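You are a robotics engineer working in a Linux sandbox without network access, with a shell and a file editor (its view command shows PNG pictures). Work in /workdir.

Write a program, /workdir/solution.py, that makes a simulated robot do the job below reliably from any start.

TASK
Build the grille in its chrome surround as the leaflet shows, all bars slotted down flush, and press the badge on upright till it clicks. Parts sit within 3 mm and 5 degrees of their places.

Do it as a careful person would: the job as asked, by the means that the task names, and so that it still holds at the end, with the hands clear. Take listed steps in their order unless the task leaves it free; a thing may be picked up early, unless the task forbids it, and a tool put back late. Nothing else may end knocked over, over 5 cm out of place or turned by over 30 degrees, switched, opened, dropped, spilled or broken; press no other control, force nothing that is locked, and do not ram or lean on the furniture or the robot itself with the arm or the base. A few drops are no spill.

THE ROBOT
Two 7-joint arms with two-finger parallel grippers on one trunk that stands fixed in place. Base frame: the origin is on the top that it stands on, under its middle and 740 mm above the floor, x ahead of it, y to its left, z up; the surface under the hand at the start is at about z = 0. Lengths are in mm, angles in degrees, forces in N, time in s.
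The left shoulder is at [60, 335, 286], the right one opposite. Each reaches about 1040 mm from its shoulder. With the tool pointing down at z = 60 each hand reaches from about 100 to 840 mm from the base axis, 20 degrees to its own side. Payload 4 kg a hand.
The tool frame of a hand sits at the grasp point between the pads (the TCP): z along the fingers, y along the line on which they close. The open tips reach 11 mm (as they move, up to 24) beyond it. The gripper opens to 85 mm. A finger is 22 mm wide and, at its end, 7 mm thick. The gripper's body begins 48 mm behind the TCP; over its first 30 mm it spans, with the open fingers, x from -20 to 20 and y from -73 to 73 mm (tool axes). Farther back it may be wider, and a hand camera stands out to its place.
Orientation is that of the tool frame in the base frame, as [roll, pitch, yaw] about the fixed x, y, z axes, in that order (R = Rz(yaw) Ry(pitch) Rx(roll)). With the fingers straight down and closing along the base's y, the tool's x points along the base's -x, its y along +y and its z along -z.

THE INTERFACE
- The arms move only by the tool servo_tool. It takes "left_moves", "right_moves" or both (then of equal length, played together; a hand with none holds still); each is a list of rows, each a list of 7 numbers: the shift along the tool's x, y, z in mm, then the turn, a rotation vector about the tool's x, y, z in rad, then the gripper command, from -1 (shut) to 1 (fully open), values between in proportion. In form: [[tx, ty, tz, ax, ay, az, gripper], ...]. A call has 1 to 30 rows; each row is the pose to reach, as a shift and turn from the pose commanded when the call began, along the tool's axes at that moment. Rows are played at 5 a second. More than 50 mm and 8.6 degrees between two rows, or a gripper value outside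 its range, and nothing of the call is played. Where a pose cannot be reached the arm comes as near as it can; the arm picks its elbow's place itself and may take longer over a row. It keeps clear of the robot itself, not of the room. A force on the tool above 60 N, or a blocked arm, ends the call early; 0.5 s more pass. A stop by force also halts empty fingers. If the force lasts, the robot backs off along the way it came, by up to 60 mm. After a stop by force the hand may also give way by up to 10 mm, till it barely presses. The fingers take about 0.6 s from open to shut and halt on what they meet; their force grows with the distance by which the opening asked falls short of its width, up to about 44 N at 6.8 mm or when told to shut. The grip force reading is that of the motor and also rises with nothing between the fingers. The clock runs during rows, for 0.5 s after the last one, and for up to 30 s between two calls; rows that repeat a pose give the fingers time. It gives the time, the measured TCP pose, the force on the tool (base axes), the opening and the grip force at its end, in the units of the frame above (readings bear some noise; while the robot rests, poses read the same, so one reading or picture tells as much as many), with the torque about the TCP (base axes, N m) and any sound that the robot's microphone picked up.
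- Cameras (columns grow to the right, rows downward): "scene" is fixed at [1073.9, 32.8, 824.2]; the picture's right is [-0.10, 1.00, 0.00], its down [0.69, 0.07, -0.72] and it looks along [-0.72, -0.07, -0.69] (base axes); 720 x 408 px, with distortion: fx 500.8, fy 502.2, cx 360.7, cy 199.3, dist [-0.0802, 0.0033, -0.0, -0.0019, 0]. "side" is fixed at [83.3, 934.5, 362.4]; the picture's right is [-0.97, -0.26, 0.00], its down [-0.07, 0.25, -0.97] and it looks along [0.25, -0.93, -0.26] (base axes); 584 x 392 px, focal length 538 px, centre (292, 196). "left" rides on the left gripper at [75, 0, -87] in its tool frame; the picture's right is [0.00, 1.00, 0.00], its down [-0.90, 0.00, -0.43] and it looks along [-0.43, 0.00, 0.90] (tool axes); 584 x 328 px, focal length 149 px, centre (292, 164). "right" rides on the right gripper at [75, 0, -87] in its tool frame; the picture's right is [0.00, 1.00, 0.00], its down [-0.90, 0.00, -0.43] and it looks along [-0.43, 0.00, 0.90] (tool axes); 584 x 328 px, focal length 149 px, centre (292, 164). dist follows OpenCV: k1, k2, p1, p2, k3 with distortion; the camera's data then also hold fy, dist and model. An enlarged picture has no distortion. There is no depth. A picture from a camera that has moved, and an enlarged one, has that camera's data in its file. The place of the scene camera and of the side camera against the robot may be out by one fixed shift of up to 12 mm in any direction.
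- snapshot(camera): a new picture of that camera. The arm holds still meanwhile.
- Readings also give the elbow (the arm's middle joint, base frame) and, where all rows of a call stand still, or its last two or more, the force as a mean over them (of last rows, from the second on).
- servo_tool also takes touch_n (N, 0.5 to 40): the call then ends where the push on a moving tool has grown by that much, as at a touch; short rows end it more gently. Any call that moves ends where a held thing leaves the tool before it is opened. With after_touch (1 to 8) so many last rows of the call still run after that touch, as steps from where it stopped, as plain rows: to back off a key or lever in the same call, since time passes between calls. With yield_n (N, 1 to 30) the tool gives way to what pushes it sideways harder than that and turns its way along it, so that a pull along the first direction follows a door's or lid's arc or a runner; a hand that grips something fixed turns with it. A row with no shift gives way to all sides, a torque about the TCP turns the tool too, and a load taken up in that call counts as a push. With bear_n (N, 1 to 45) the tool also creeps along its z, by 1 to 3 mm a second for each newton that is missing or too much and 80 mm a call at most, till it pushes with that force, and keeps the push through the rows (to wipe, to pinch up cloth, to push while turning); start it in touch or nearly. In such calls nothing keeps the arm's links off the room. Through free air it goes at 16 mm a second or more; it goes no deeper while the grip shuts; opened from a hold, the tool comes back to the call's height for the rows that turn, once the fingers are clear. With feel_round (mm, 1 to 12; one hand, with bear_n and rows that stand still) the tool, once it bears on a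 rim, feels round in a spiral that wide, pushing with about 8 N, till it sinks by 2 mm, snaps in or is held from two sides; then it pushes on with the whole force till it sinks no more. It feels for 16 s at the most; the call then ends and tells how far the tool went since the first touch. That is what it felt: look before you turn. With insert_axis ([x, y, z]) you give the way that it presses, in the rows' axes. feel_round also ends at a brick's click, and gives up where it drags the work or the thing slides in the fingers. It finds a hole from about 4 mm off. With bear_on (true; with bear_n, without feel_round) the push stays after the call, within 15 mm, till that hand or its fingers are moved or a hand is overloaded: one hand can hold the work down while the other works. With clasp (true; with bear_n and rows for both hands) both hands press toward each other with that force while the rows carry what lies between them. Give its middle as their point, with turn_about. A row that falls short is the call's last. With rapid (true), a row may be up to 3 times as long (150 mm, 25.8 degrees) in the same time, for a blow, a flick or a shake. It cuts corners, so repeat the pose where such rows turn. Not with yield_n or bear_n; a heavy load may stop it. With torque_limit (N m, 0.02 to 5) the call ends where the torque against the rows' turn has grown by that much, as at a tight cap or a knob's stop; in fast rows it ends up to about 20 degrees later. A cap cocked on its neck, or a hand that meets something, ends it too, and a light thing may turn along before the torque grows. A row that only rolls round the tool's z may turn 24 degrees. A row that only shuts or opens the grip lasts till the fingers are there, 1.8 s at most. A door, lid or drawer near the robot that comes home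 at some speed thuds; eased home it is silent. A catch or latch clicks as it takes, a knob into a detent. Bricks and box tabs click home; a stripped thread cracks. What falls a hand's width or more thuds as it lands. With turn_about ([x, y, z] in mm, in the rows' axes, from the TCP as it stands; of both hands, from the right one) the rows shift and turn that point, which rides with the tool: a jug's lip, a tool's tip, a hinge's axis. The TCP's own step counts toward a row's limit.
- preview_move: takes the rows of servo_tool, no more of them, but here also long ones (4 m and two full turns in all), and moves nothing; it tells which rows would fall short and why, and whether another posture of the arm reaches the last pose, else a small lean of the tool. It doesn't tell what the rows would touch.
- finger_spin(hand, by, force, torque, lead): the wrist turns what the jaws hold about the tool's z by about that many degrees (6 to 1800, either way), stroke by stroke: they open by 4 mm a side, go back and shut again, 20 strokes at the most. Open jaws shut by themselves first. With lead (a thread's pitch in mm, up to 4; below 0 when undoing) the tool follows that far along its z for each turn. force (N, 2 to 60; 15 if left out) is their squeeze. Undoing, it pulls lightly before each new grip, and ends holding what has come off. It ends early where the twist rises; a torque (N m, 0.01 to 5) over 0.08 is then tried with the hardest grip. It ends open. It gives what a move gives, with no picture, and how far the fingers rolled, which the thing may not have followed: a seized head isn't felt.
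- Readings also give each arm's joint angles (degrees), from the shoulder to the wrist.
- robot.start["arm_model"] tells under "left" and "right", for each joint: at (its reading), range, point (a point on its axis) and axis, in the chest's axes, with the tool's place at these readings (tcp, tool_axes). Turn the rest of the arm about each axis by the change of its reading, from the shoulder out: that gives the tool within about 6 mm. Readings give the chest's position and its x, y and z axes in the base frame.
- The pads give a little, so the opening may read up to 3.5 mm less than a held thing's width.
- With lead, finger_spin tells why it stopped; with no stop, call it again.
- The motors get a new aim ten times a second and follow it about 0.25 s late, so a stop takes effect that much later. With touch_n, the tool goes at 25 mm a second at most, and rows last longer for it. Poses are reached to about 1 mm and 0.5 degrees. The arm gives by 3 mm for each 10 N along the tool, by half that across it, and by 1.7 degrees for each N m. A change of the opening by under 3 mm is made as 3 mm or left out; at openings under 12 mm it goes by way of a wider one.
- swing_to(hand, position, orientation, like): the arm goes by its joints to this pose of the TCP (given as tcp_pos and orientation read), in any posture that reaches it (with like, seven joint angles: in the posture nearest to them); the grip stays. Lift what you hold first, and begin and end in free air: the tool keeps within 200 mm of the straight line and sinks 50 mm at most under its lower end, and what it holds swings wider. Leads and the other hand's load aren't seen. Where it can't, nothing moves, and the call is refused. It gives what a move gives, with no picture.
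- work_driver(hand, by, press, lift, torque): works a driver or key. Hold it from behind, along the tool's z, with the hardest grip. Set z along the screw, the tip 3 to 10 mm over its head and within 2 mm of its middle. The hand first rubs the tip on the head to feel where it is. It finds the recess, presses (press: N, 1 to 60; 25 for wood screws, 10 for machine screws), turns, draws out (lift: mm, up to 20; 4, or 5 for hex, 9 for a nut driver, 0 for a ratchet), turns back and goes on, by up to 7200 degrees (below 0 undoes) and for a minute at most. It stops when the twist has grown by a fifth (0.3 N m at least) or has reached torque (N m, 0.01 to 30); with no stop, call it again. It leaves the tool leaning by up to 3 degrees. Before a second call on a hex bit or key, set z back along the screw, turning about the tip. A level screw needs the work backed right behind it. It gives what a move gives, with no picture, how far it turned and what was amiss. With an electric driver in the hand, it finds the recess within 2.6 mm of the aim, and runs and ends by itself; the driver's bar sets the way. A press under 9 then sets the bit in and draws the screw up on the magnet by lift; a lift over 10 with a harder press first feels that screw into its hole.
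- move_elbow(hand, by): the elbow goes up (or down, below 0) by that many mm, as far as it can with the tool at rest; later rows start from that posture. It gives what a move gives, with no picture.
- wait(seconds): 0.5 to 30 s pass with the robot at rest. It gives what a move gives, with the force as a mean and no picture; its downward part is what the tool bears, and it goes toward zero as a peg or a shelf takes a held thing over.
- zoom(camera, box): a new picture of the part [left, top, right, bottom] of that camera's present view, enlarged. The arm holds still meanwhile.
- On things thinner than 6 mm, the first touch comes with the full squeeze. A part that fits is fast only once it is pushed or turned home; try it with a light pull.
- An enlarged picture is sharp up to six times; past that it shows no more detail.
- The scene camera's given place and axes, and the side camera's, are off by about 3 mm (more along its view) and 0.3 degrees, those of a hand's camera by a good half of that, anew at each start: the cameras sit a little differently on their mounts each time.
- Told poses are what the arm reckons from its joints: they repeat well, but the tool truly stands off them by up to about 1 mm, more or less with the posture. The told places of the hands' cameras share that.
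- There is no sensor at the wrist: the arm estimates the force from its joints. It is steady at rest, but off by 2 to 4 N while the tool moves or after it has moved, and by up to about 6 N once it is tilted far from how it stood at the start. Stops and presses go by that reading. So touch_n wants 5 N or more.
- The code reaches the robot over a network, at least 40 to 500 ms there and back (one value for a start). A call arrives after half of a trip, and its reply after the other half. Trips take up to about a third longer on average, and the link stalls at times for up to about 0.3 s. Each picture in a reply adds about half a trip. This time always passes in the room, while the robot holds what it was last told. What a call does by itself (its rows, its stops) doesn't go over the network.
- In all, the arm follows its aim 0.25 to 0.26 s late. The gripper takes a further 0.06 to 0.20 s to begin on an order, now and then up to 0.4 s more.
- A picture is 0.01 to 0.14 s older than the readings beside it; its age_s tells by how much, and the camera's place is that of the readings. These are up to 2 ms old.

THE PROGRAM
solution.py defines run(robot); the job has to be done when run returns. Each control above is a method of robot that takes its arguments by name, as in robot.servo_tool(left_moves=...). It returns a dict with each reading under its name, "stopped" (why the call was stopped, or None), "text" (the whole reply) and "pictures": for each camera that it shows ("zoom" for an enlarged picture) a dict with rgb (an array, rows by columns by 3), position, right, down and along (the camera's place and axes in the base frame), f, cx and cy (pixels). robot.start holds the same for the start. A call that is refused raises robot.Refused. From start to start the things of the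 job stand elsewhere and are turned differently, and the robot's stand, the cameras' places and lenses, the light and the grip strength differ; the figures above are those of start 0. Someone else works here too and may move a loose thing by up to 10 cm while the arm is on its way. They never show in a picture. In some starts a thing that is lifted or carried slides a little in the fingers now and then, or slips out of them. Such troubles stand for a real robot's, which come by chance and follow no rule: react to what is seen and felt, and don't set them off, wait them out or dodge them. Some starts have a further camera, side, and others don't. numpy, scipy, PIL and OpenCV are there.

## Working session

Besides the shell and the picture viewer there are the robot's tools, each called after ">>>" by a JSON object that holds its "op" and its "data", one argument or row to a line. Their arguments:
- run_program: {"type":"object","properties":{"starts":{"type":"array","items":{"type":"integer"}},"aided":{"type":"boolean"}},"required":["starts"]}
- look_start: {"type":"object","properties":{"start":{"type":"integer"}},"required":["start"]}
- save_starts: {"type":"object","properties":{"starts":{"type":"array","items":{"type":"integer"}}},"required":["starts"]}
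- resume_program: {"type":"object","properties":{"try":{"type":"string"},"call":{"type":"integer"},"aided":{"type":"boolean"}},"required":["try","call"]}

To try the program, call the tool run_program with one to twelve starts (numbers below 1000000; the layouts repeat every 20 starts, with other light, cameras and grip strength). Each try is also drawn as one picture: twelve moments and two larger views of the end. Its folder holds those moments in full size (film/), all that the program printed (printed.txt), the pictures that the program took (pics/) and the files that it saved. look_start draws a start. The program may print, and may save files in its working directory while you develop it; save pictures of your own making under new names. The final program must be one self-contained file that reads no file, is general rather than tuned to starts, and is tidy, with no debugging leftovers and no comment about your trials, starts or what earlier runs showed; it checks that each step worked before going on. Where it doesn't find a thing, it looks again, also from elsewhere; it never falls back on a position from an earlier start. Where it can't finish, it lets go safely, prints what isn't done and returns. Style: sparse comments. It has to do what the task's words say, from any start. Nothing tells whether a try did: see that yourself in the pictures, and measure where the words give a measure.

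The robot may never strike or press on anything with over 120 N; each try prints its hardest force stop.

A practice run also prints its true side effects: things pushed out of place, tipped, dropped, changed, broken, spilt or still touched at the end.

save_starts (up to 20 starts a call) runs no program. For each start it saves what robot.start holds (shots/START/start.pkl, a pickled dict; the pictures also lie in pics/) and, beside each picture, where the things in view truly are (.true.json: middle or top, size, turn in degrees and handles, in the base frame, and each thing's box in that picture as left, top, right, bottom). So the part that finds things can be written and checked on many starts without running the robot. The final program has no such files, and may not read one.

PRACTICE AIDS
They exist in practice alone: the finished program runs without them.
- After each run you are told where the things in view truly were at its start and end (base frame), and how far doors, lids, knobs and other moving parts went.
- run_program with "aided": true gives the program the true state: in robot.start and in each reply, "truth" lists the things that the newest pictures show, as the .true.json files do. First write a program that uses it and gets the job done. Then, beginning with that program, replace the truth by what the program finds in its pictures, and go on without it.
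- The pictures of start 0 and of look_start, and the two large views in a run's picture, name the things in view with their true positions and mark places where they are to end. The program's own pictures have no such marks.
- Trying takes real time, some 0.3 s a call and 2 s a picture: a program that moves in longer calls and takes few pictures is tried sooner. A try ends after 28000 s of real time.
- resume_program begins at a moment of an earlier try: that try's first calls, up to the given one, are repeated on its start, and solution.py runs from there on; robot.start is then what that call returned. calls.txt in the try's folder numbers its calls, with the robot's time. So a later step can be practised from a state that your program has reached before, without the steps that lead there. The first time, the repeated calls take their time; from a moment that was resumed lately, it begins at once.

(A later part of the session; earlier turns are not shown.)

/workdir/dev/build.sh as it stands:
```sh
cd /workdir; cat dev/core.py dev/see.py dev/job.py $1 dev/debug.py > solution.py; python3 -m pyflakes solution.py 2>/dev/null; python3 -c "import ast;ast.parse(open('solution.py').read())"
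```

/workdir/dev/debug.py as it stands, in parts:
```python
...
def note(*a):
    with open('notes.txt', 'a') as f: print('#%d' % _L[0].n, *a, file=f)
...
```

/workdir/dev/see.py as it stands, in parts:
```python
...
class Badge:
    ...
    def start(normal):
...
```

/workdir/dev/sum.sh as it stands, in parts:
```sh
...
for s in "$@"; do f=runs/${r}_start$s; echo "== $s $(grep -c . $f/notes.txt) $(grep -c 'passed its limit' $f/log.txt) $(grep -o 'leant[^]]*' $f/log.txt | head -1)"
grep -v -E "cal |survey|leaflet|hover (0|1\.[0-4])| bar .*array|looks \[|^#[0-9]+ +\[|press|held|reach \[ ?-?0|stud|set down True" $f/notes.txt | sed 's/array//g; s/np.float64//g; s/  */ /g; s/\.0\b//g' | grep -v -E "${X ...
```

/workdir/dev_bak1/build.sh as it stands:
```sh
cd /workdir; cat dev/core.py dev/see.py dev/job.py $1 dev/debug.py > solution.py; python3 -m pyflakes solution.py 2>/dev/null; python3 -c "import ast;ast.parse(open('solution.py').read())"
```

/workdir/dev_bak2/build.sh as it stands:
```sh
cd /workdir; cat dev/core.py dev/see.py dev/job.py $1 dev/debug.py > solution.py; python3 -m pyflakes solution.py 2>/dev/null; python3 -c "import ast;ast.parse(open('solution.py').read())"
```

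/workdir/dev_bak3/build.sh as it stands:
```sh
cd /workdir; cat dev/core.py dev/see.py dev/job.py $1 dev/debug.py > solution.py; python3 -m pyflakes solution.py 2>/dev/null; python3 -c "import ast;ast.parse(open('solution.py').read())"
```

```bash
cd /workdir; sh dev/build.sh; for s in 30 31 32 34 35 36; do grep -h -E "rock|feels|TROUBLE|None" runs/024_start$s/notes.txt | cut -c1-90 | sed "s/^/$s /"; done | head -20
```

```text
30 #122 rock 2 [0.82 0.39 3.2 ] [-1.6 -0.4  0.3]
30 #124 rock -2 [-0.18 -0.41  3.1 ] [1.6 0.3 2.7]
30 #126 rock 0 [ 0.02 -0.01  3.1 ] [-1.4  1.   3.9]
30 #227 rock 2 [-0.3  -1.6   5.28] [0.3 0.3 1.8]
30 #229 rock -2 [-0.4   1.4   5.18] [ 0.2 -2.2  0.9]
30 #231 rock 0 [-0.1   0.6   4.98] [ 0.1 -0.5  0.6]
30 #285 bar (131, 0, -110, 0) left [ 0.  0. 18.] None
32 #270 bar (131, 0, -110, 0) right [ 0.  0. 18.] None
34 #227 bar (149, 0, -66, 0) right [ 0.  0. 18.] None
36 #274 bar (131, 0, -110, 0) left [ 0.  0. 18.] None
```

>>> {"op": "run_program", "data": {
  "starts": [29,33,37,38,39,23],
  "aided": true
}}

```text
start 29: the program ran to its end; ended at 1002 s after 522 calls; force stops 0; side effects: none; picture: runs/025_start29/film.png
truly, at the start (base frame, mm): long grille bar middle [381.0, -368.0, 20.0], turned 15.0 degrees; long grille bar middle [390.0, -400.0, 20.0], turned 15.0 degrees; long grille bar middle [398.0, -432.0, 20.0], turned 15.0 degrees; long grille bar middle [407.0, -464.0, 20.0], turned 15.0 degrees; grille cross bar middle [275.0, 323.0, 20.0], turned -6.0 degrees; grille cross bar middle [271.0, 290.0, 20.0], turned -6.0 degrees; grille cross bar middle [268.0, 257.0, 20.0], turned -6.0 degrees; grille cross bar middle [264.0, 224.0, 20.0], turned -6.0 degrees; grille cross bar middle [441.0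, 348.0, 20.0], turned 31.0 degrees; grille cross bar middle [458.0, 320.0, 20.0], turned 31.0 degrees; grille cross bar middle [475.0, 291.0, 20.0], turned 31.0 degrees; grille cross bar middle [492.0, 263.0, 20.0], turned 31.0 degrees; grille badge middle [318.0, -291.0, 10.0], turned 27.0 degrees; grille leaflet middle [599.0, -37.0, 133.0], turned -91.0 degrees; drilled block middle [455.0, -220.0, 9.0], turned -90.0 degrees; slotted block middle [394.0, -416.0, 9.0], turned 15.0 degrees
truly, at the end (base frame, mm): long grille bar middle [231.0, -51.0, 28.0], turned 90.0 degrees; long grille bar middle [267.0, -51.0, 28.0], turned 90.0 degrees; long grille bar middle [339.0, -51.0, 28.0], turned 90.0 degrees; long grille bar middle [303.0, -51.0, 28.0], turned 90.0 degrees; grille cross bar middle [286.0, 15.0, 28.0], turned 0.0 degrees; grille cross bar middle [285.0, 103.0, 28.0], turned 0.0 degrees; grille cross bar middle [286.0, -29.0, 28.0], turned 0.0 degrees; grille cross bar middle [286.0, 59.0, 28.0], turned 0.0 degrees; grille cross bar middle [286.0, -161.0, 28.0], turned 0.0 degrees; grille cross bar middle [285.0, -73.0, 28.0], turned 0.0 degrees; grille cross bar middle [285.0, -205.0, 28.0], turned 0.0 degrees; grille cross bar middle [286.0, -117.0, 28.0], turned 0.0 degrees; grille badge middle [381.0, -50.0, 49.0], turned -91.0 degrees; slotted block middle [394.0, -416.0, 9.0], turned 15.0 degrees; grille leaflet middle [599.0, -37.0, 133.0], turned -91.0 degrees; drilled block middle [455.0, -220.0, 9.0], turned -90.0 degrees
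Done: all bars are down and the badge has clicked on.

start 33: the program ran to its end; ended at 1085 s after 483 calls; force stops 0; side effects: none; picture: runs/025_start33/film.png
truly, at the start (base frame, mm): long grille bar middle [402.0, -278.0, 20.0], turned 21.0 degrees; long grille bar middle [414.0, -309.0, 20.0], turned 21.0 degrees; long grille bar middle [426.0, -340.0, 20.0], turned 21.0 degrees; long grille bar middle [438.0, -370.0, 20.0], turned 21.0 degrees; grille cross bar middle [323.0, 377.0, 20.0], turned -31.0 degrees; grille cross bar middle [306.0, 349.0, 20.0], turned -31.0 degrees; grille cross bar middle [289.0, 320.0, 20.0], turned -31.0 degrees; grille cross bar middle [272.0, 292.0, 20.0], turned -31.0 degrees; grille cross bar middle [517.0, 381.0, 20.0], turned -18.0 degrees; grille cross bar middle [506.0, 350.0, 20.0], turned -18.0 degrees; grille cross bar middle [496.0, 319.0, 20.0], turned -18.0 degrees; grille cross bar middle [486.0, 287.0, 20.0], turned -18.0 degrees; grille badge middle [486.0, -12.0, 11.0], turned -113.0 degrees; slotted block middle [501.0, 334.0, 9.0], turned -18.0 degrees; grille leaflet middle [652.0, 12.0, 133.0], turned -92.0 degrees; drilled block middle [505.0, -170.0, 9.0], turned -90.0 degrees
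truly, at the end (base frame, mm): long grille bar middle [281.0, 0.0, 28.0], turned 90.0 degrees; long grille bar middle [317.0, -1.0, 28.0], turned 90.0 degrees; long grille bar middle [389.0, 0.0, 28.0], turned 90.0 degrees; long grille bar middle [353.0, -1.0, 28.0], turned 90.0 degrees; grille cross bar middle [335.0, 66.0, 28.0], turned 0.0 degrees; grille cross bar middle [335.0, 154.0, 28.0], turned -180.0 degrees; grille cross bar middle [335.0, 22.0, 28.0], turned 0.0 degrees; grille cross bar middle [335.0, 110.0, 28.0], turned 0.0 degrees; grille cross bar middle [335.0, -110.0, 28.0], turned 0.0 degrees; grille cross bar middle [335.0, -22.0, 28.0], turned 0.0 degrees; grille cross bar middle [335.0, -155.0, 28.0], turned 0.0 degrees; grille cross bar middle [335.0, -66.0, 28.0], turned 0.0 degrees; grille badge middle [431.0, 0.0, 49.0], turned -91.0 degrees; grille leaflet middle [652.0, 12.0, 133.0], turned -92.0 degrees; slotted block middle [420.0, -324.0, 9.0], turned 21.0 degrees; drilled block middle [505.0, -170.0, 9.0], turned -90.0 degrees
Trouble: a part slipped out of the fingers
Trouble: a part slipped out of the fingers
Done: all bars are down and the badge has clicked on.

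start 37: the program ran to its end; ended at 828 s after 454 calls; force stops 0; side effects: none; picture: runs/025_start37/film.png
truly, at the start (base frame, mm): long grille bar middle [311.0, -431.0, 20.0], turned -10.0 degrees; long grille bar middle [305.0, -463.0, 20.0], turned -10.0 degrees; long grille bar middle [299.0, -496.0, 20.0], turned -10.0 degrees; long grille bar middle [293.0, -528.0, 20.0], turned -10.0 degrees; grille cross bar middle [258.0, 289.0, 20.0], turned 31.0 degrees; grille cross bar middle [275.0, 261.0, 20.0], turned 31.0 degrees; grille cross bar middle [292.0, 233.0, 20.0], turned 31.0 degrees; grille cross bar middle [309.0, 204.0, 20.0], turned 31.0 degrees; grille cross bar middle [482.0, 335.0, 20.0], turned -15.0 degrees; grille cross bar middle [473.0, 303.0, 20.0], turned -15.0 degrees; grille cross bar middle [464.0, 271.0, 20.0], turned -15.0 degrees; grille cross bar middle [456.0, 239.0, 20.0], turned -15.0 degrees; grille badge middle [457.0, -286.0, 10.0], turned -133.0 degrees; grille leaflet middle [650.0, -143.0, 133.0], turned -92.0 degrees; drilled block middle [505.0, -270.0, 9.0], turned -90.0 degrees; slotted block middle [302.0, -480.0, 9.0], turned -10.0 degrees
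truly, at the end (base frame, mm): long grille bar middle [389.0, -101.0, 28.0], turned 90.0 degrees; long grille bar middle [353.0, -100.0, 28.0], turned 90.0 degrees; long grille bar middle [281.0, -101.0, 28.0], turned 90.0 degrees; long grille bar middle [317.0, -100.0, 28.0], turned 90.0 degrees; grille cross bar middle [336.0, -34.0, 28.0], turned 0.0 degrees; grille cross bar middle [335.0, 54.0, 28.0], turned 0.0 degrees; grille cross bar middle [335.0, -78.0, 28.0], turned 0.0 degrees; grille cross bar middle [336.0, 10.0, 28.0], turned 0.0 degrees; grille cross bar middle [335.0, -210.0, 28.0], turned 0.0 degrees; grille cross bar middle [336.0, -122.0, 28.0], turned 0.0 degrees; grille cross bar middle [335.0, -254.0, 28.0], turned 0.0 degrees; grille cross bar middle [336.0, -166.0, 28.0], turned 0.0 degrees; grille badge middle [431.0, -100.0, 49.0], turned -90.0 degrees; slotted block middle [302.0, -480.0, 9.0], turned -10.0 degrees; grille leaflet middle [650.0, -143.0, 133.0], turned -92.0 degrees; drilled block middle [502.0, -266.0, 9.0], turned -90.0 degrees
Done: all bars are down and the badge has clicked on.

start 38: the program ran to its end; ended at 740 s after 419 calls; force stops 0; side effects: none; picture: runs/025_start38/film.png
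truly, at the start (base frame, mm): long grille bar middle [285.0, -394.0, 20.0], turned 17.0 degrees; long grille bar middle [295.0, -425.0, 20.0], turned 17.0 degrees; long grille bar middle [304.0, -457.0, 20.0], turned 17.0 degrees; long grille bar middle [314.0, -488.0, 20.0], turned 17.0 degrees; grille cross bar middle [336.0, 274.0, 20.0], turned 5.0 degrees; grille cross bar middle [338.0, 241.0, 20.0], turned 5.0 degrees; grille cross bar middle [341.0, 208.0, 20.0], turned 5.0 degrees; grille cross bar middle [343.0, 175.0, 20.0], turned 5.0 degrees; grille cross bar middle [493.0, 318.0, 20.0], turned 25.0 degrees; grille cross bar middle [506.0, 288.0, 20.0], turned 25.0 degrees; grille cross bar middle [520.0, 258.0, 20.0], turned 25.0 degrees; grille cross bar middle [534.0, 228.0, 20.0], turned 25.0 degrees; grille badge middle [462.0, -209.0, 10.0], turned 88.0 degrees; grille leaflet middle [663.0, -95.0, 133.0], turned -89.0 degrees; drilled block middle [505.0, -270.0, 9.0], turned -90.0 degrees; slotted block middle [300.0, -441.0, 9.0], turned 17.0 degrees
truly, at the end (base frame, mm): long grille bar middle [281.0, -101.0, 28.0], turned 90.0 degrees; long grille bar middle [317.0, -100.0, 28.0], turned 90.0 degrees; long grille bar middle [389.0, -101.0, 28.0], turned 90.0 degrees; long grille bar middle [353.0, -100.0, 28.0], turned 90.0 degrees; grille cross bar middle [335.0, -34.0, 28.0], turned 0.0 degrees; grille cross bar middle [336.0, 54.0, 28.0], turned 0.0 degrees; grille cross bar middle [335.0, -78.0, 28.0], turned 0.0 degrees; grille cross bar middle [335.0, 10.0, 28.0], turned 0.0 degrees; grille cross bar middle [336.0, -210.0, 28.0], turned 0.0 degrees; grille cross bar middle [336.0, -122.0, 28.0], turned 0.0 degrees; grille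 cross bar middle [336.0, -254.0, 28.0], turned 0.0 degrees; grille cross bar middle [336.0, -166.0, 28.0], turned 0.0 degrees; grille badge middle [431.0, -100.0, 49.0], turned -90.0 degrees; slotted block middle [300.0, -442.0, 9.0], turned 17.0 degrees; grille leaflet middle [663.0, -95.0, 133.0], turned -89.0 degrees; drilled block middle [505.0, -270.0, 9.0], turned -90.0 degrees
Done: all bars are down and the badge has clicked on.

start 39: the program ran to its end; ended at 795 s after 403 calls; force stops 0; side effects: none; picture: runs/025_start39/film.png
truly, at the start (base frame, mm): long grille bar middle [482.0, -278.0, 20.0], turned 7.0 degrees; long grille bar middle [487.0, -310.0, 20.0], turned 7.0 degrees; long grille bar middle [491.0, -343.0, 20.0], turned 7.0 degrees; long grille bar middle [495.0, -376.0, 20.0], turned 7.0 degrees; grille cross bar middle [305.0, 397.0, 20.0], turned -24.0 degrees; grille cross bar middle [292.0, 367.0, 20.0], turned -24.0 degrees; grille cross bar middle [278.0, 337.0, 20.0], turned -24.0 degrees; grille cross bar middle [265.0, 307.0, 20.0], turned -24.0 degrees; grille cross bar middle [584.0, 372.0, 20.0], turned -14.0 degrees; grille cross bar middle [576.0, 339.0, 20.0], turned -14.0 degrees; grille cross bar middle [568.0, 307.0, 20.0], turned -14.0 degrees; grille cross bar middle [560.0, 275.0, 20.0], turned -14.0 degrees; grille badge middle [510.0, 65.0, 11.0], turned 116.0 degrees; drilled block middle [505.0, -170.0, 9.0], turned -90.0 degrees; slotted block middle [489.0, -327.0, 9.0], turned 7.0 degrees; grille leaflet middle [658.0, -5.0, 133.0], turned -90.0 degrees
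truly, at the end (base frame, mm): long grille bar middle [281.0, 0.0, 28.0], turned 90.0 degrees; long grille bar middle [317.0, -1.0, 28.0], turned 90.0 degrees; long grille bar middle [389.0, -1.0, 28.0], turned 90.0 degrees; long grille bar middle [353.0, -1.0, 28.0], turned 90.0 degrees; grille cross bar middle [335.0, 66.0, 28.0], turned 0.0 degrees; grille cross bar middle [335.0, 154.0, 28.0], turned 0.0 degrees; grille cross bar middle [335.0, 22.0, 28.0], turned 0.0 degrees; grille cross bar middle [335.0, 110.0, 28.0], turned 0.0 degrees; grille cross bar middle [335.0, -110.0, 28.0], turned 0.0 degrees; grille cross bar middle [335.0, -22.0, 28.0], turned 0.0 degrees; grille cross bar middle [336.0, -155.0, 28.0], turned 0.0 degrees; grille cross bar middle [335.0, -66.0, 28.0], turned 0.0 degrees; grille badge middle [431.0, 0.0, 49.0], turned -90.0 degrees; grille leaflet middle [658.0, -5.0, 133.0], turned -90.0 degrees; slotted block middle [489.0, -327.0, 9.0], turned 7.0 degrees; drilled block middle [505.0, -170.0, 9.0], turned -90.0 degrees
Done: all bars are down and the badge has clicked on.

start 23: the program ran to its end; ended at 852 s after 439 calls; force stops 0; side effects: none; picture: runs/025_start23/film.png
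truly, at the start (base frame, mm): long grille bar middle [532.0, -434.0, 20.0], turned 10.0 degrees; long grille bar middle [538.0, -466.0, 20.0], turned 10.0 degrees; long grille bar middle [544.0, -499.0, 20.0], turned 10.0 degrees; long grille bar middle [550.0, -531.0, 20.0], turned 10.0 degrees; grille cross bar middle [223.0, 222.0, 20.0], turned -6.0 degrees; grille cross bar middle [220.0, 189.0, 20.0], turned -6.0 degrees; grille cross bar middle [216.0, 156.0, 20.0], turned -6.0 degrees; grille cross bar middle [213.0, 123.0, 20.0], turned -6.0 degrees; grille cross bar middle [370.0, 289.0, 20.0], turned 0.0 degrees; grille cross bar middle [369.0, 256.0, 20.0], turned 0.0 degrees; grille cross bar middle [369.0, 223.0, 20.0], turned 0.0 degrees; grille cross bar middle [369.0, 190.0, 20.0], turned 0.0 degrees; grille badge middle [464.0, -279.0, 10.0], turned 114.0 degrees; slotted block middle [541.0, -482.0, 9.0], turned 10.0 degrees; grille leaflet middle [647.0, -136.0, 133.0], turned -91.0 degrees; drilled block middle [505.0, -320.0, 9.0], turned -90.0 degrees
truly, at the end (base frame, mm): long grille bar middle [281.0, -151.0, 28.0], turned 90.0 degrees; long grille bar middle [317.0, -151.0, 28.0], turned 90.0 degrees; long grille bar middle [389.0, -151.0, 28.0], turned 90.0 degrees; long grille bar middle [353.0, -151.0, 28.0], turned 90.0 degrees; grille cross bar middle [335.0, -85.0, 28.0], turned 0.0 degrees; grille cross bar middle [336.0, 3.0, 28.0], turned 0.0 degrees; grille cross bar middle [335.0, -129.0, 28.0], turned 0.0 degrees; grille cross bar middle [336.0, -41.0, 28.0], turned 0.0 degrees; grille cross bar middle [335.0, -261.0, 28.0], turned 0.0 degrees; grille cross bar middle [335.0, -173.0, 28.0], turned 0.0 degrees; grille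 cross bar middle [335.0, -306.0, 28.0], turned 0.0 degrees; grille cross bar middle [335.0, -217.0, 28.0], turned 0.0 degrees; grille badge middle [431.0, -150.0, 49.0], turned -90.0 degrees; slotted block middle [541.0, -482.0, 9.0], turned 10.0 degrees; grille leaflet middle [647.0, -136.0, 133.0], turned -91.0 degrees; drilled block middle [505.0, -321.0, 9.0], turned -90.0 degrees
Done: all bars are down and the badge has clicked on.
```

```bash
cd /workdir; cat > dev/e10.py <<'E'

Q, MOST = 0.08, 5
class Dropper:
    def __init__(s, robot):
        s.r = robot; s.w = {'left': 85, 'right': 85}; s.k = 0
        s.rng = np.random.default_rng(int(robot.start['pictures']['left']['rgb'].astype(int).sum()))
    def __getattr__(s, name): return getattr(s.r, name)
    def servo_tool(s, **kw):
        h = 'left' if 'left_moves' in kw else 'right'
        rows = np.array(kw[h + '_moves']); w = s.w[h]
        if s.k < MOST and w > 1.5 and rows[0, 6] == -1 and np.linalg.norm(rows[-1, :3]) > 20 and len(rows) > 4 and 'bear_n' not in kw and s.rng.random() < Q * (3 if len(rows) > 12 and 'touch_n' not in kw else 0.6):
            s.k += 1
            n = int(s.rng.integers(1, len(rows) - 2)); rows = rows[:n + 3]; rows[n:, 6] = 2 * (w + 14) / 85 - 1
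            s.r.servo_tool(**{**kw, h + '_moves': rows.tolist()})
            reply = s.r.servo_tool(**{h + '_moves': [[0, 0, 0, 0, 0, 0, -1]]})
            note('DROPPED', reply[h + '_tcp_pos'], reply[h + '_grip_width'])
            reply['stopped'] = 'a thing left the tool' if reply[h + '_grip_width'] < 1.5 else 'injected'
        else:
            reply = s.r.servo_tool(**kw)
        s.w[h] = reply[h + '_grip_width']
        return reply
_plain = run
def run(robot): _plain(Dropper(robot))
E
sh dev/build.sh dev/e10.py; grep -h "left the tool" runs/02[45]_start33/log.txt | cut -c1-330 | head -2;  grep -v -E "cal |survey|leaflet" runs/025_start33/notes.txt | grep -E "TROUBLE|stray|odd|spots|meet|set down|drag" | sed 's/array//g; s/np.float64//g; s/  */ /g; s/\.0\b//g' | cut -c1-130
```

```text
92 servo 193.7 r p[439.6, -370.6, 82.9] o[-179.8, -0.2, 21.5] F[-0.6, 1.7, 1.5] w0.0 g37.4 j[0, 29, 8, 117, -8, 34, 36]  stopped in row 7 (right hand): the held thing left the tool; the commanded pose is now the measured one ['stopped in row 7 (right hand): the held thing left the tool; the commanded pose is now the measured one
200 servo 435.2 r p[427.1, -340.7, 86.0] o[179.9, -0.1, 21.9] F[-0.2, 1.0, -0.1] w0.0 g37.0 j[-2, 28, 0, 119, 0, 33, 24]  stopped in row 9 (right hand): the held thing left the tool; the commanded pose is now the measured one ['stopped in row 9 (right hand): the held thing left the tool; the commanded pose is now the measured on
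#307 TROUBLE a part slipped out of the fingers
#322 stray True [307.49 348.78 21.69] -31 [-0. -0. 1.] 0.93 [([307, 349, 20], -31, 0), ([497, 320, 20], -18, 0)]
#333 TROUBLE a part slipped out of the fingers
#345 stray False [313.49 358.86 21.37] -31 [ 0. -1. -0.] 0.93 [([313, 359, 20], -31, 90), ([497, 320, 20], -18, 0)]
#345 odd hold ('left', ([ 12.45, -22.5 , 0. ]), ([-1., 0., 0.])) 18.371506891501483
#349 spots right 1 1 2343
#368 meet [386.23 -0. 130. ] False [-0.15 -0.2 0.5 ] [ 8. 34. -9. 118. -72. 41. 47.] [-13. 37. -42. 127. -69. 20. 46.]
#377 set down True [ 446. -428. 12.] [ 0.54 -0.13 -0.1 ] [-0.4 0.5 3.6]
```

>>> {"op": "run_program", "data": {
  "starts": [49,40,41,42,43,44,45,46],
  "aided": true
}}

```text
start 49: the program ran to its end; ended at 1869 s after 990 calls; force stops 0; side effects: none; picture: runs/026_start49/film.png
truly, at the start (base frame, mm): long grille bar middle [381.0, -368.0, 20.0], turned 15.0 degrees; long grille bar middle [390.0, -400.0, 20.0], turned 15.0 degrees; long grille bar middle [398.0, -432.0, 20.0], turned 15.0 degrees; long grille bar middle [406.0, -464.0, 20.0], turned 15.0 degrees; grille cross bar middle [275.0, 323.0, 20.0], turned -6.0 degrees; grille cross bar middle [271.0, 290.0, 20.0], turned -6.0 degrees; grille cross bar middle [268.0, 257.0, 20.0], turned -6.0 degrees; grille cross bar middle [264.0, 224.0, 20.0], turned -6.0 degrees; grille cross bar middle [441.0, 348.0, 20.0], turned 31.0 degrees; grille cross bar middle [458.0, 319.0, 20.0], turned 31.0 degrees; grille cross bar middle [475.0, 291.0, 20.0], turned 31.0 degrees; grille cross bar middle [492.0, 263.0, 20.0], turned 31.0 degrees; grille badge middle [318.0, -291.0, 10.0], turned 27.0 degrees; grille leaflet middle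 [599.0, -37.0, 133.0], turned -91.0 degrees; slotted block middle [394.0, -416.0, 9.0], turned 15.0 degrees; drilled block middle [455.0, -220.0, 9.0], turned -90.0 degrees
truly, at the end (base frame, mm): long grille bar middle [231.0, -51.0, 28.0], turned 90.0 degrees; long grille bar middle [267.0, -51.0, 28.0], turned 90.0 degrees; long grille bar middle [339.0, -51.0, 28.0], turned 90.0 degrees; long grille bar middle [303.0, -51.0, 28.0], turned 90.0 degrees; grille cross bar middle [286.0, 16.0, 28.0], turned 0.0 degrees; grille cross bar middle [286.0, 104.0, 28.0], turned 0.0 degrees; grille cross bar middle [285.0, -28.0, 28.0], turned 0.0 degrees; grille cross bar middle [286.0, 60.0, 28.0], turned 0.0 degrees; grille cross bar middle [285.0, -160.0, 28.0], turned 0.0 degrees; grille cross bar middle [286.0, -72.0, 28.0], turned 0.0 degrees; grille cross bar middle [286.0, -205.0, 28.0], turned 0.0 degrees; grille cross bar middle [285.0, -116.0, 28.0], turned 0.0 degrees; grille badge middle [381.0, -50.0, 49.0], turned -91.0 degrees; grille leaflet middle [600.0, -37.0, 133.0], turned -92.0 degrees; drilled block middle [455.0, -220.0, 9.0], turned -90.0 degrees; slotted block middle [467.0, 305.0, 9.0], turned 31.0 degrees
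Trouble: a part slipped out of the fingers
Trouble: a part slipped out of the fingers
Trouble: a part slipped out of the fingers
Trouble: the right hand did not get through (the arm fell short)
Trouble: the right hand did not get through (the arm fell short)
Trouble: a part slipped out of the fingers
Trouble: a 386 mm bar was not found
Trouble: a 386 mm bar was not found
Done: all bars are down and the badge has clicked on.

start 40: the program ran to its end; ended at 1410 s after 595 calls; force stops 0; side effects: none; picture: runs/026_start40/film.png
truly, at the start (base frame, mm): long grille bar middle [461.0, -306.0, 20.0], turned 0.0 degrees; long grille bar middle [461.0, -339.0, 20.0], turned 0.0 degrees; long grille bar middle [461.0, -372.0, 20.0], turned 0.0 degrees; long grille bar middle [461.0, -405.0, 20.0], turned 0.0 degrees; grille cross bar middle [257.0, 369.0, 20.0], turned -20.0 degrees; grille cross bar middle [246.0, 338.0, 20.0], turned -20.0 degrees; grille cross bar middle [234.0, 307.0, 20.0], turned -20.0 degrees; grille cross bar middle [223.0, 276.0, 20.0], turned -20.0 degrees; grille cross bar middle [522.0, 347.0, 20.0], turned 12.0 degrees; grille cross bar middle [528.0, 315.0, 20.0], turned 12.0 degrees; grille cross bar middle [535.0, 282.0, 20.0], turned 12.0 degrees; grille cross bar middle [542.0, 250.0, 20.0], turned 12.0 degrees; grille badge middle [498.0, 109.0, 11.0], turned -145.0 degrees; slotted block middle [532.0, 299.0, 9.0], turned 12.0 degrees; grille leaflet middle [646.0, -3.0, 133.0], turned -89.0 degrees; drilled block middle [505.0, -170.0, 9.0], turned -90.0 degrees
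truly, at the end (base frame, mm): long grille bar middle [461.0, -306.0, 20.0], turned 0.0 degrees; long grille bar middle [445.0, 424.0, 12.0], turned 0.0 degrees; long grille bar middle [461.0, -372.0, 20.0], turned 0.0 degrees; long grille bar middle [461.0, -405.0, 20.0], turned 0.0 degrees; grille cross bar middle [257.0, 369.0, 20.0], turned -20.0 degrees; grille cross bar middle [246.0, 338.0, 20.0], turned -20.0 degrees; grille cross bar middle [234.0, 307.0, 20.0], turned -20.0 degrees; grille cross bar middle [223.0, 276.0, 20.0], turned -20.0 degrees; grille cross bar middle [522.0, 347.0, 20.0], turned 12.0 degrees; grille cross bar middle [528.0, 315.0, 20.0], turned 12.0 degrees; grille cross bar middle [535.0, 282.0, 20.0], turned 12.0 degrees; grille cross bar middle [542.0, 250.0, 20.0], turned 12.0 degrees; grille badge middle [498.0, 109.0, 11.0], turned -145.0 degrees; slotted block middle [532.0, 299.0, 9.0], turned 12.0 degrees; slotted block middle [461.0, -356.0, 9.0], turned 0.0 degrees; slotted block middle [240.0, 323.0, 9.0], turned -20.0 degrees
Trouble: a part slipped out of the fingers
Trouble: a part slipped out of the fingers
Trouble: a 386 mm bar was not found
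Trouble: a 386 mm bar was not found
Trouble: a 386 mm bar was not found
Trouble: a 386 mm bar was not found
Trouble: a 386 mm bar was not found
Trouble: a 386 mm bar was not found
Trouble: a 386 mm bar was not found
Trouble: a 386 mm bar was not found
Trouble: a 386 mm bar was not found
Trouble: a 386 mm bar was not found
Trouble: a 386 mm bar was not found
Trouble: a 386 mm bar was not found
Trouble: a 386 mm bar was not found
Trouble: a 386 mm bar was not found
Trouble: a 386 mm bar was not found
Trouble: a 386 mm bar was not found
Trouble: a 386 mm bar was not found
Trouble: a 386 mm bar was not found
Trouble: a 386 mm bar was not found
Trouble: a 386 mm bar was not found
Trouble: a 386 mm bar was not found
Trouble: a 386 mm bar was not found
Trouble: a 386 mm bar was not found
Trouble: a 386 mm bar would not go in
Not done: 0 of 12 bars are in, and the badge is not rightly on.

start 41: the program ran to its end; ended at 3887 s after 2250 calls; force stops 0; side effects: none; picture: runs/026_start41/film.png
truly, at the start (base frame, mm): long grille bar middle [307.0, -389.0, 20.0], turned 16.0 degrees; long grille bar middle [316.0, -420.0, 20.0], turned 16.0 degrees; long grille bar middle [324.0, -452.0, 20.0], turned 16.0 degrees; long grille bar middle [333.0, -484.0, 20.0], turned 16.0 degrees; grille cross bar middle [237.0, 349.0, 20.0], turned 7.0 degrees; grille cross bar middle [241.0, 316.0, 20.0], turned 7.0 degrees; grille cross bar middle [245.0, 283.0, 20.0], turned 7.0 degrees; grille cross bar middle [249.0, 250.0, 20.0], turned 7.0 degrees; grille cross bar middle [490.0, 329.0, 20.0], turned -27.0 degrees; grille cross bar middle [475.0, 300.0, 20.0], turned -27.0 degrees; grille cross bar middle [460.0, 271.0, 20.0], turned -27.0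 degrees; grille cross bar middle [445.0, 241.0, 20.0], turned -27.0 degrees; grille badge middle [409.0, -3.0, 10.0], turned -107.0 degrees; grille leaflet middle [598.0, -28.0, 133.0], turned -90.0 degrees; drilled block middle [455.0, -220.0, 9.0], turned -90.0 degrees; slotted block middle [320.0, -436.0, 9.0], turned 16.0 degrees
truly, at the end (base frame, mm): long grille bar middle [307.0, -389.0, 20.0], turned 16.0 degrees; long grille bar middle [273.0, 17.0, 44.0], turned 177.0 degrees; long grille bar middle [324.0, -452.0, 20.0], turned 16.0 degrees; long grille bar middle [333.0, -484.0, 20.0], turned 16.0 degrees; grille cross bar middle [237.0, 349.0, 20.0], turned 7.0 degrees; grille cross bar middle [241.0, 316.0, 20.0], turned 7.0 degrees; grille cross bar middle [245.0, 283.0, 20.0], turned 7.0 degrees; grille cross bar middle [249.0, 250.0, 20.0], turned 7.0 degrees; grille cross bar middle [490.0, 329.0, 20.0], turned -27.0 degrees; grille cross bar middle [475.0, 300.0, 20.0], turned -27.0 degrees; grille cross bar middle [460.0, 271.0, 20.0], turned -27.0 degrees; grille cross bar middle [445.0, 241.0, 20.0], turned -27.0 degrees; grille badge middle [409.0, -3.0, 10.0], turned -107.0 degrees; slotted block middle [467.0, 285.0, 9.0], turned -27.0 degrees; slotted block middle [320.0, -436.0, 9.0], turned 16.0 degrees; slotted block middle [243.0, 300.0, 9.0], turned 7.0 degrees
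Trouble: a part slipped out of the fingers
Trouble: a part slipped out of the fingers
Trouble: a 386 mm bar was not found
Trouble: a 386 mm bar was not found
Trouble: a 386 mm bar was not found
Trouble: a 386 mm bar was not found
Trouble: a 386 mm bar was not found
Trouble: a 386 mm bar was not found
Trouble: a 386 mm bar was not found
Trouble: a 386 mm bar was not found
Trouble: a 386 mm bar was not found
Trouble: a 386 mm bar was not found
Trouble: a 386 mm bar was not found
Trouble: a 386 mm bar was not found
Trouble: a 386 mm bar was not found
Trouble: a 386 mm bar was not found
Trouble: a 386 mm bar was not found
Trouble: a 386 mm bar was not found
Trouble: a 386 mm bar was not found
Trouble: a 386 mm bar was not found
Trouble: a 386 mm bar was not found
Trouble: a 386 mm bar was not found
Trouble: a 386 mm bar was not found
Trouble: a 386 mm bar was not found
Trouble: a 386 mm bar was not found
Trouble: a 386 mm bar would not go in
Not done: 0 of 12 bars are in, and the badge is not rightly on.

start 42: the program ran to its end; ended at 1482 s after 774 calls; force stops 0; side effects: none; picture: runs/026_start42/film.png
truly, at the start (base frame, mm): long grille bar middle [409.0, -430.0, 20.0], turned -5.0 degrees; long grille bar middle [407.0, -462.0, 20.0], turned -5.0 degrees; long grille bar middle [404.0, -495.0, 20.0], turned -5.0 degrees; long grille bar middle [401.0, -528.0, 20.0], turned -5.0 degrees; grille cross bar middle [185.0, 272.0, 20.0], turned 30.0 degrees; grille cross bar middle [202.0, 244.0, 20.0], turned 30.0 degrees; grille cross bar middle [218.0, 215.0, 20.0], turned 30.0 degrees; grille cross bar middle [235.0, 186.0, 20.0], turned 30.0 degrees; grille cross bar middle [444.0, 302.0, 20.0], turned -34.0 degrees; grille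 cross bar middle [426.0, 274.0, 20.0], turned -34.0 degrees; grille cross bar middle [408.0, 247.0, 20.0], turned -34.0 degrees; grille cross bar middle [389.0, 219.0, 20.0], turned -34.0 degrees; grille badge middle [469.0, -55.0, 11.0], turned 180.0 degrees; grille leaflet middle [646.0, -156.0, 133.0], turned -90.0 degrees; slotted block middle [405.0, -479.0, 9.0], turned -5.0 degrees; drilled block middle [505.0, -270.0, 9.0], turned -90.0 degrees
truly, at the end (base frame, mm): long grille bar middle [389.0, -101.0, 28.0], turned 90.0 degrees; long grille bar middle [353.0, -101.0, 28.0], turned 90.0 degrees; long grille bar middle [281.0, -101.0, 28.0], turned 90.0 degrees; long grille bar middle [317.0, -101.0, 28.0], turned 90.0 degrees; grille cross bar middle [335.0, -35.0, 28.0], turned 0.0 degrees; grille cross bar middle [336.0, 53.0, 28.0], turned 0.0 degrees; grille cross bar middle [335.0, -79.0, 28.0], turned 0.0 degrees; grille cross bar middle [336.0, 9.0, 28.0], turned 0.0 degrees; grille cross bar middle [335.0, -211.0, 28.0], turned 0.0 degrees; grille cross bar middle [335.0, -123.0, 28.0], turned 0.0 degrees; grille cross bar middle [335.0, -256.0, 28.0], turned 0.0 degrees; grille cross bar middle [335.0, -167.0, 28.0], turned 0.0 degrees; grille badge middle [431.0, -100.0, 49.0], turned -89.0 degrees; slotted block middle [405.0, -479.0, 9.0], turned -5.0 degrees; grille leaflet middle [647.0, -156.0, 133.0], turned -90.0 degrees; drilled block middle [509.0, -271.0, 9.0], turned -94.0 degrees
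Trouble: a part slipped out of the fingers
Trouble: a part slipped out of the fingers
Trouble: the right hand did not get through (the arm fell short)
Trouble: the right hand did not get through (the arm fell short)
Trouble: the right hand did not get through (the arm fell short)
Trouble: a part slipped out of the fingers
Trouble: the left hand did not get through (the arm fell short)
Trouble: a part slipped out of the fingers
Done: all bars are down and the badge has clicked on.

start 43: the program ran to its end; ended at 1540 s after 672 calls; force stops 0; side effects: none; picture: runs/026_start43/film.png
truly, at the start (base frame, mm): long grille bar middle [532.0, -434.0, 20.0], turned 10.0 degrees; long grille bar middle [538.0, -466.0, 20.0], turned 10.0 degrees; long grille bar middle [544.0, -499.0, 20.0], turned 10.0 degrees; long grille bar middle [550.0, -531.0, 20.0], turned 10.0 degrees; grille cross bar middle [223.0, 222.0, 20.0], turned -6.0 degrees; grille cross bar middle [220.0, 189.0, 20.0], turned -6.0 degrees; grille cross bar middle [216.0, 156.0, 20.0], turned -6.0 degrees; grille cross bar middle [213.0, 123.0, 20.0], turned -6.0 degrees; grille cross bar middle [370.0, 289.0, 20.0], turned 0.0 degrees; grille cross bar middle [370.0, 256.0, 20.0], turned 0.0 degrees; grille cross bar middle [369.0, 223.0, 20.0], turned 0.0 degrees; grille cross bar middle [369.0, 190.0, 20.0], turned 0.0 degrees; grille badge middle [463.0, -279.0, 10.0], turned 114.0 degrees; drilled block middle [505.0, -320.0, 9.0], turned -90.0 degrees; grille leaflet middle [647.0, -136.0, 133.0], turned -91.0 degrees; slotted block middle [541.0, -483.0, 9.0], turned 10.0 degrees
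truly, at the end (base frame, mm): long grille bar middle [532.0, -434.0, 20.0], turned 10.0 degrees; long grille bar middle [479.0, -466.0, 30.0], turned 11.0 degrees; long grille bar middle [544.0, -499.0, 20.0], turned 10.0 degrees; long grille bar middle [317.0, -149.0, 28.0], turned 90.0 degrees; grille cross bar middle [223.0, 222.0, 20.0], turned -6.0 degrees; grille cross bar middle [220.0, 189.0, 20.0], turned -6.0 degrees; grille cross bar middle [216.0, 156.0, 20.0], turned -6.0 degrees; grille cross bar middle [213.0, 123.0, 20.0], turned -6.0 degrees; grille cross bar middle [370.0, 289.0, 20.0], turned 0.0 degrees; grille cross bar middle [370.0, 256.0, 20.0], turned 0.0 degrees; grille cross bar middle [369.0, 223.0, 20.0], turned 0.0 degrees; grille cross bar middle [369.0, 190.0, 20.0], turned 0.0 degrees; grille badge middle [463.0, -279.0, 10.0], turned 114.0 degrees; slotted block middle [541.0, -483.0, 9.0], turned 10.0 degrees; slotted block middle [369.0, 240.0, 9.0], turned 0.0 degrees; drilled block middle [505.0, -320.0, 9.0], turned -90.0 degrees
Trouble: a part slipped out of the fingers
Trouble: a 386 mm bar was not found
Trouble: a 386 mm bar was not found
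Trouble: a 386 mm bar was not found
Trouble: a 386 mm bar was not found
Trouble: a 386 mm bar was not found
Trouble: a 386 mm bar was not found
Trouble: a 386 mm bar was not found
Trouble: a 386 mm bar was not found
Trouble: a 386 mm bar was not found
Trouble: a 386 mm bar was not found
Trouble: a 386 mm bar was not found
Trouble: a 386 mm bar was not found
Trouble: a 386 mm bar was not found
Trouble: a 386 mm bar was not found
Trouble: a 386 mm bar was not found
Trouble: a 386 mm bar was not found
Trouble: a 386 mm bar was not found
Trouble: a 386 mm bar was not found
Trouble: a 386 mm bar was not found
Trouble: a 386 mm bar was not found
Trouble: a 386 mm bar was not found
Trouble: a 386 mm bar was not found
Trouble: a 386 mm bar was not found
Trouble: a 386 mm bar would not go in
Not done: 1 of 12 bars are in, and the badge is not rightly on.

start 44: the program ran to its end; ended at 1678 s after 814 calls; force stops 0; side effects: none; picture: runs/026_start44/film.png
truly, at the start (base frame, mm): long grille bar middle [368.0, -329.0, 20.0], turned 22.0 degrees; long grille bar middle [380.0, -360.0, 20.0], turned 22.0 degrees; long grille bar middle [392.0, -390.0, 20.0], turned 22.0 degrees; long grille bar middle [405.0, -421.0, 20.0], turned 22.0 degrees; grille cross bar middle [227.0, 392.0, 20.0], turned 27.0 degrees; grille cross bar middle [242.0, 363.0, 20.0], turned 27.0 degrees; grille cross bar middle [257.0, 334.0, 20.0], turned 27.0 degrees; grille cross bar middle [272.0, 304.0, 20.0], turned 27.0 degrees; grille cross bar middle [505.0, 407.0, 20.0], turned -29.0 degrees; grille cross bar middle [489.0, 378.0, 20.0], turned -29.0 degrees; grille cross bar middle [472.0, 349.0, 20.0], turned -29.0 degrees; grille cross bar middle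 [456.0, 321.0, 20.0], turned -29.0 degrees; grille badge middle [474.0, -114.0, 10.0], turned 48.0 degrees; drilled block middle [506.0, -134.0, 9.0], turned -96.0 degrees; slotted block middle [386.0, -375.0, 9.0], turned 22.0 degrees; slotted block middle [481.0, 364.0, 9.0], turned -29.0 degrees
truly, at the end (base frame, mm): long grille bar middle [281.0, 0.0, 28.0], turned 90.0 degrees; long grille bar middle [317.0, 0.0, 28.0], turned 90.0 degrees; long grille bar middle [389.0, 0.0, 28.0], turned 90.0 degrees; long grille bar middle [353.0, 0.0, 28.0], turned 90.0 degrees; grille cross bar middle [335.0, 66.0, 28.0], turned 0.0 degrees; grille cross bar middle [335.0, 154.0, 28.0], turned 180.0 degrees; grille cross bar middle [335.0, 22.0, 28.0], turned 0.0 degrees; grille cross bar middle [335.0, 110.0, 28.0], turned 0.0 degrees; grille cross bar middle [335.0, -110.0, 28.0], turned 0.0 degrees; grille cross bar middle [335.0, -22.0, 28.0], turned 0.0 degrees; grille cross bar middle [335.0, -153.0, 28.0], turned 180.0 degrees; grille cross bar middle [335.0, -66.0, 28.0], turned 0.0 degrees; grille badge middle [431.0, 0.0, 49.0], turned -90.0 degrees; slotted block middle [386.0, -375.0, 9.0], turned 22.0 degrees; drilled block middle [509.0, -132.0, 9.0], turned -97.0 degrees; grille leaflet middle [655.0, -19.0, 133.0], turned -88.0 degrees
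Trouble: a part slipped out of the fingers
Trouble: a part slipped out of the fingers
Trouble: a part slipped out of the fingers
Trouble: a part slipped out of the fingers
Trouble: a part slipped out of the fingers
Trouble: a part slipped out of the fingers
Trouble: a part slipped out of the fingers
Trouble: a part slipped out of the fingers
Done: all bars are down and the badge has clicked on.

start 45: the program ran to its end; ended at 1234 s after 687 calls; force stops 0; side effects: none; picture: runs/026_start45/film.png
truly, at the start (base frame, mm): long grille bar middle [532.0, -221.0, 20.0], turned 1.0 degrees; long grille bar middle [532.0, -254.0, 20.0], turned 1.0 degrees; long grille bar middle [533.0, -286.0, 20.0], turned 1.0 degrees; long grille bar middle [534.0, -319.0, 20.0], turned 1.0 degrees; grille cross bar middle [283.0, 469.0, 20.0], turned 24.0 degrees; grille cross bar middle [297.0, 439.0, 20.0], turned 24.0 degrees; grille cross bar middle [310.0, 408.0, 20.0], turned 24.0 degrees; grille cross bar middle [323.0, 378.0, 20.0], turned 24.0 degrees; grille cross bar middle [507.0, 463.0, 20.0], turned -8.0 degrees; grille cross bar middle [502.0, 430.0, 20.0], turned -8.0 degrees; grille cross bar middle [497.0, 397.0, 20.0], turned -8.0 degrees; grille cross bar middle [493.0, 365.0, 20.0], turned -8.0 degrees; grille badge middle [492.0, -35.0, 11.0], turned 22.0 degrees; drilled block middle [505.0, -120.0, 9.0], turned -90.0 degrees; grille leaflet middle [651.0, 58.0, 133.0], turned -93.0 degrees; slotted block middle [533.0, -270.0, 9.0], turned 1.0 degrees
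truly, at the end (base frame, mm): long grille bar middle [281.0, 50.0, 28.0], turned 90.0 degrees; long grille bar middle [317.0, 50.0, 28.0], turned 90.0 degrees; long grille bar middle [389.0, 50.0, 28.0], turned 90.0 degrees; long grille bar middle [353.0, 50.0, 28.0], turned 90.0 degrees; grille cross bar middle [335.0, 116.0, 28.0], turned 0.0 degrees; grille cross bar middle [335.0, 203.0, 28.0], turned 0.0 degrees; grille cross bar middle [336.0, 72.0, 28.0], turned 0.0 degrees; grille cross bar middle [335.0, 160.0, 28.0], turned 0.0 degrees; grille cross bar middle [336.0, -61.0, 28.0], turned 0.0 degrees; grille cross bar middle [336.0, 27.0, 28.0], turned 0.0 degrees; grille cross bar middle [335.0, -104.0, 28.0], turned 0.0 degrees; grille cross bar middle [336.0, -16.0, 28.0], turned 0.0 degrees; grille badge middle [431.0, 50.0, 49.0], turned -91.0 degrees; grille leaflet middle [651.0, 58.0, 133.0], turned -93.0 degrees; slotted block middle [304.0, 422.0, 9.0], turned 24.0 degrees; drilled block middle [505.0, -120.0, 9.0], turned -90.0 degrees
Trouble: a part slipped out of the fingers
Trouble: a part slipped out of the fingers
Trouble: a part slipped out of the fingers
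Trouble: a part slipped out of the fingers
Trouble: a part slipped out of the fingers
Done: all bars are down and the badge has clicked on.

start 46: the program ran to its end; ended at 2833 s after 1464 calls; force stops 0; side effects: none; picture: runs/026_start46/film.png
truly, at the start (base frame, mm): long grille bar middle [297.0, -389.0, 20.0], turned 12.0 degrees; long grille bar middle [304.0, -422.0, 20.0], turned 12.0 degrees; long grille bar middle [311.0, -454.0, 20.0], turned 12.0 degrees; long grille bar middle [318.0, -486.0, 20.0], turned 12.0 degrees; grille cross bar middle [233.0, 350.0, 20.0], turned 24.0 degrees; grille cross bar middle [247.0, 319.0, 20.0], turned 24.0 degrees; grille cross bar middle [260.0, 289.0, 20.0], turned 24.0 degrees; grille cross bar middle [274.0, 259.0, 20.0], turned 24.0 degrees; grille cross bar middle [459.0, 354.0, 20.0], turned -15.0 degrees; grille cross bar middle [450.0, 322.0, 20.0], turned -15.0 degrees; grille cross bar middle [442.0, 291.0, 20.0], turned -15.0 degrees; grille cross bar middle [434.0, 259.0, 20.0], turned -15.0 degrees; grille badge middle [459.0, -109.0, 10.0], turned 40.0 degrees; drilled block middle [505.0, -220.0, 9.0], turned -90.0 degrees; grille leaflet middle [653.0, -110.0, 133.0], turned -89.0 degrees; slotted block middle [308.0, -438.0, 9.0], turned 12.0 degrees
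truly, at the end (base frame, mm): long grille bar middle [281.0, -50.0, 28.0], turned 90.0 degrees; long grille bar middle [317.0, -50.0, 28.0], turned 90.0 degrees; long grille bar middle [389.0, -50.0, 28.0], turned 90.0 degrees; long grille bar middle [353.0, -50.0, 28.0], turned 90.0 degrees; grille cross bar middle [335.0, 16.0, 28.0], turned 0.0 degrees; grille cross bar middle [334.0, 104.0, 28.0], turned 0.0 degrees; grille cross bar middle [335.0, -28.0, 28.0], turned 0.0 degrees; grille cross bar middle [335.0, 60.0, 28.0], turned 0.0 degrees; grille cross bar middle [335.0, -160.0, 28.0], turned 0.0 degrees; grille cross bar middle [335.0, -72.0, 28.0], turned 0.0 degrees; grille cross bar middle [336.0, -203.0, 28.0], turned -180.0 degrees; grille cross bar middle [335.0, -116.0, 28.0], turned 0.0 degrees; grille badge middle [431.0, -50.0, 49.0], turned -91.0 degrees; slotted block middle [307.0, -437.0, 9.0], turned 12.0 degrees; grille leaflet middle [653.0, -110.0, 133.0], turned -89.0 degrees; drilled block middle [505.0, -220.0, 9.0], turned -90.0 degrees
Trouble: a part slipped out of the fingers
Trouble: a part slipped out of the fingers
Trouble: a part slipped out of the fingers
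Trouble: a part slipped out of the fingers
Trouble: a part slipped out of the fingers
Trouble: the left hand did not get through (the arm fell short)
Trouble: the left hand did not get through (the arm fell short)
Trouble: the left hand did not get through (the arm fell short)
Trouble: the left hand did not get through (the arm fell short)
Trouble: a fallen 157 mm bar could not be stood up
Trouble: a fallen 157 mm bar could not be stood up
Trouble: a fallen 157 mm bar could not be stood up
Trouble: a fallen 157 mm bar could not be stood up
Trouble: a part slipped out of the fingers
Trouble: a part slipped out of the fingers
Trouble: the right hand did not get through (the arm fell short)
Trouble: the right hand did not get through (the arm fell short)
Trouble: the right hand did not get through (the arm fell short)
Trouble: the right hand did not get through (the arm fell short)
Trouble: the right hand did not get through (the arm fell short)
Trouble: the right hand did not get through (the arm fell short)
Trouble: the right hand did not get through (the arm fell short)
Trouble: the right hand did not get through (the arm fell short)
Trouble: the right hand did not get through (the arm fell short)
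Trouble: the right hand did not get through (the arm fell short)
Trouble: the right hand did not get through (the arm fell short)
Done: all bars are down and the badge has clicked on.
```

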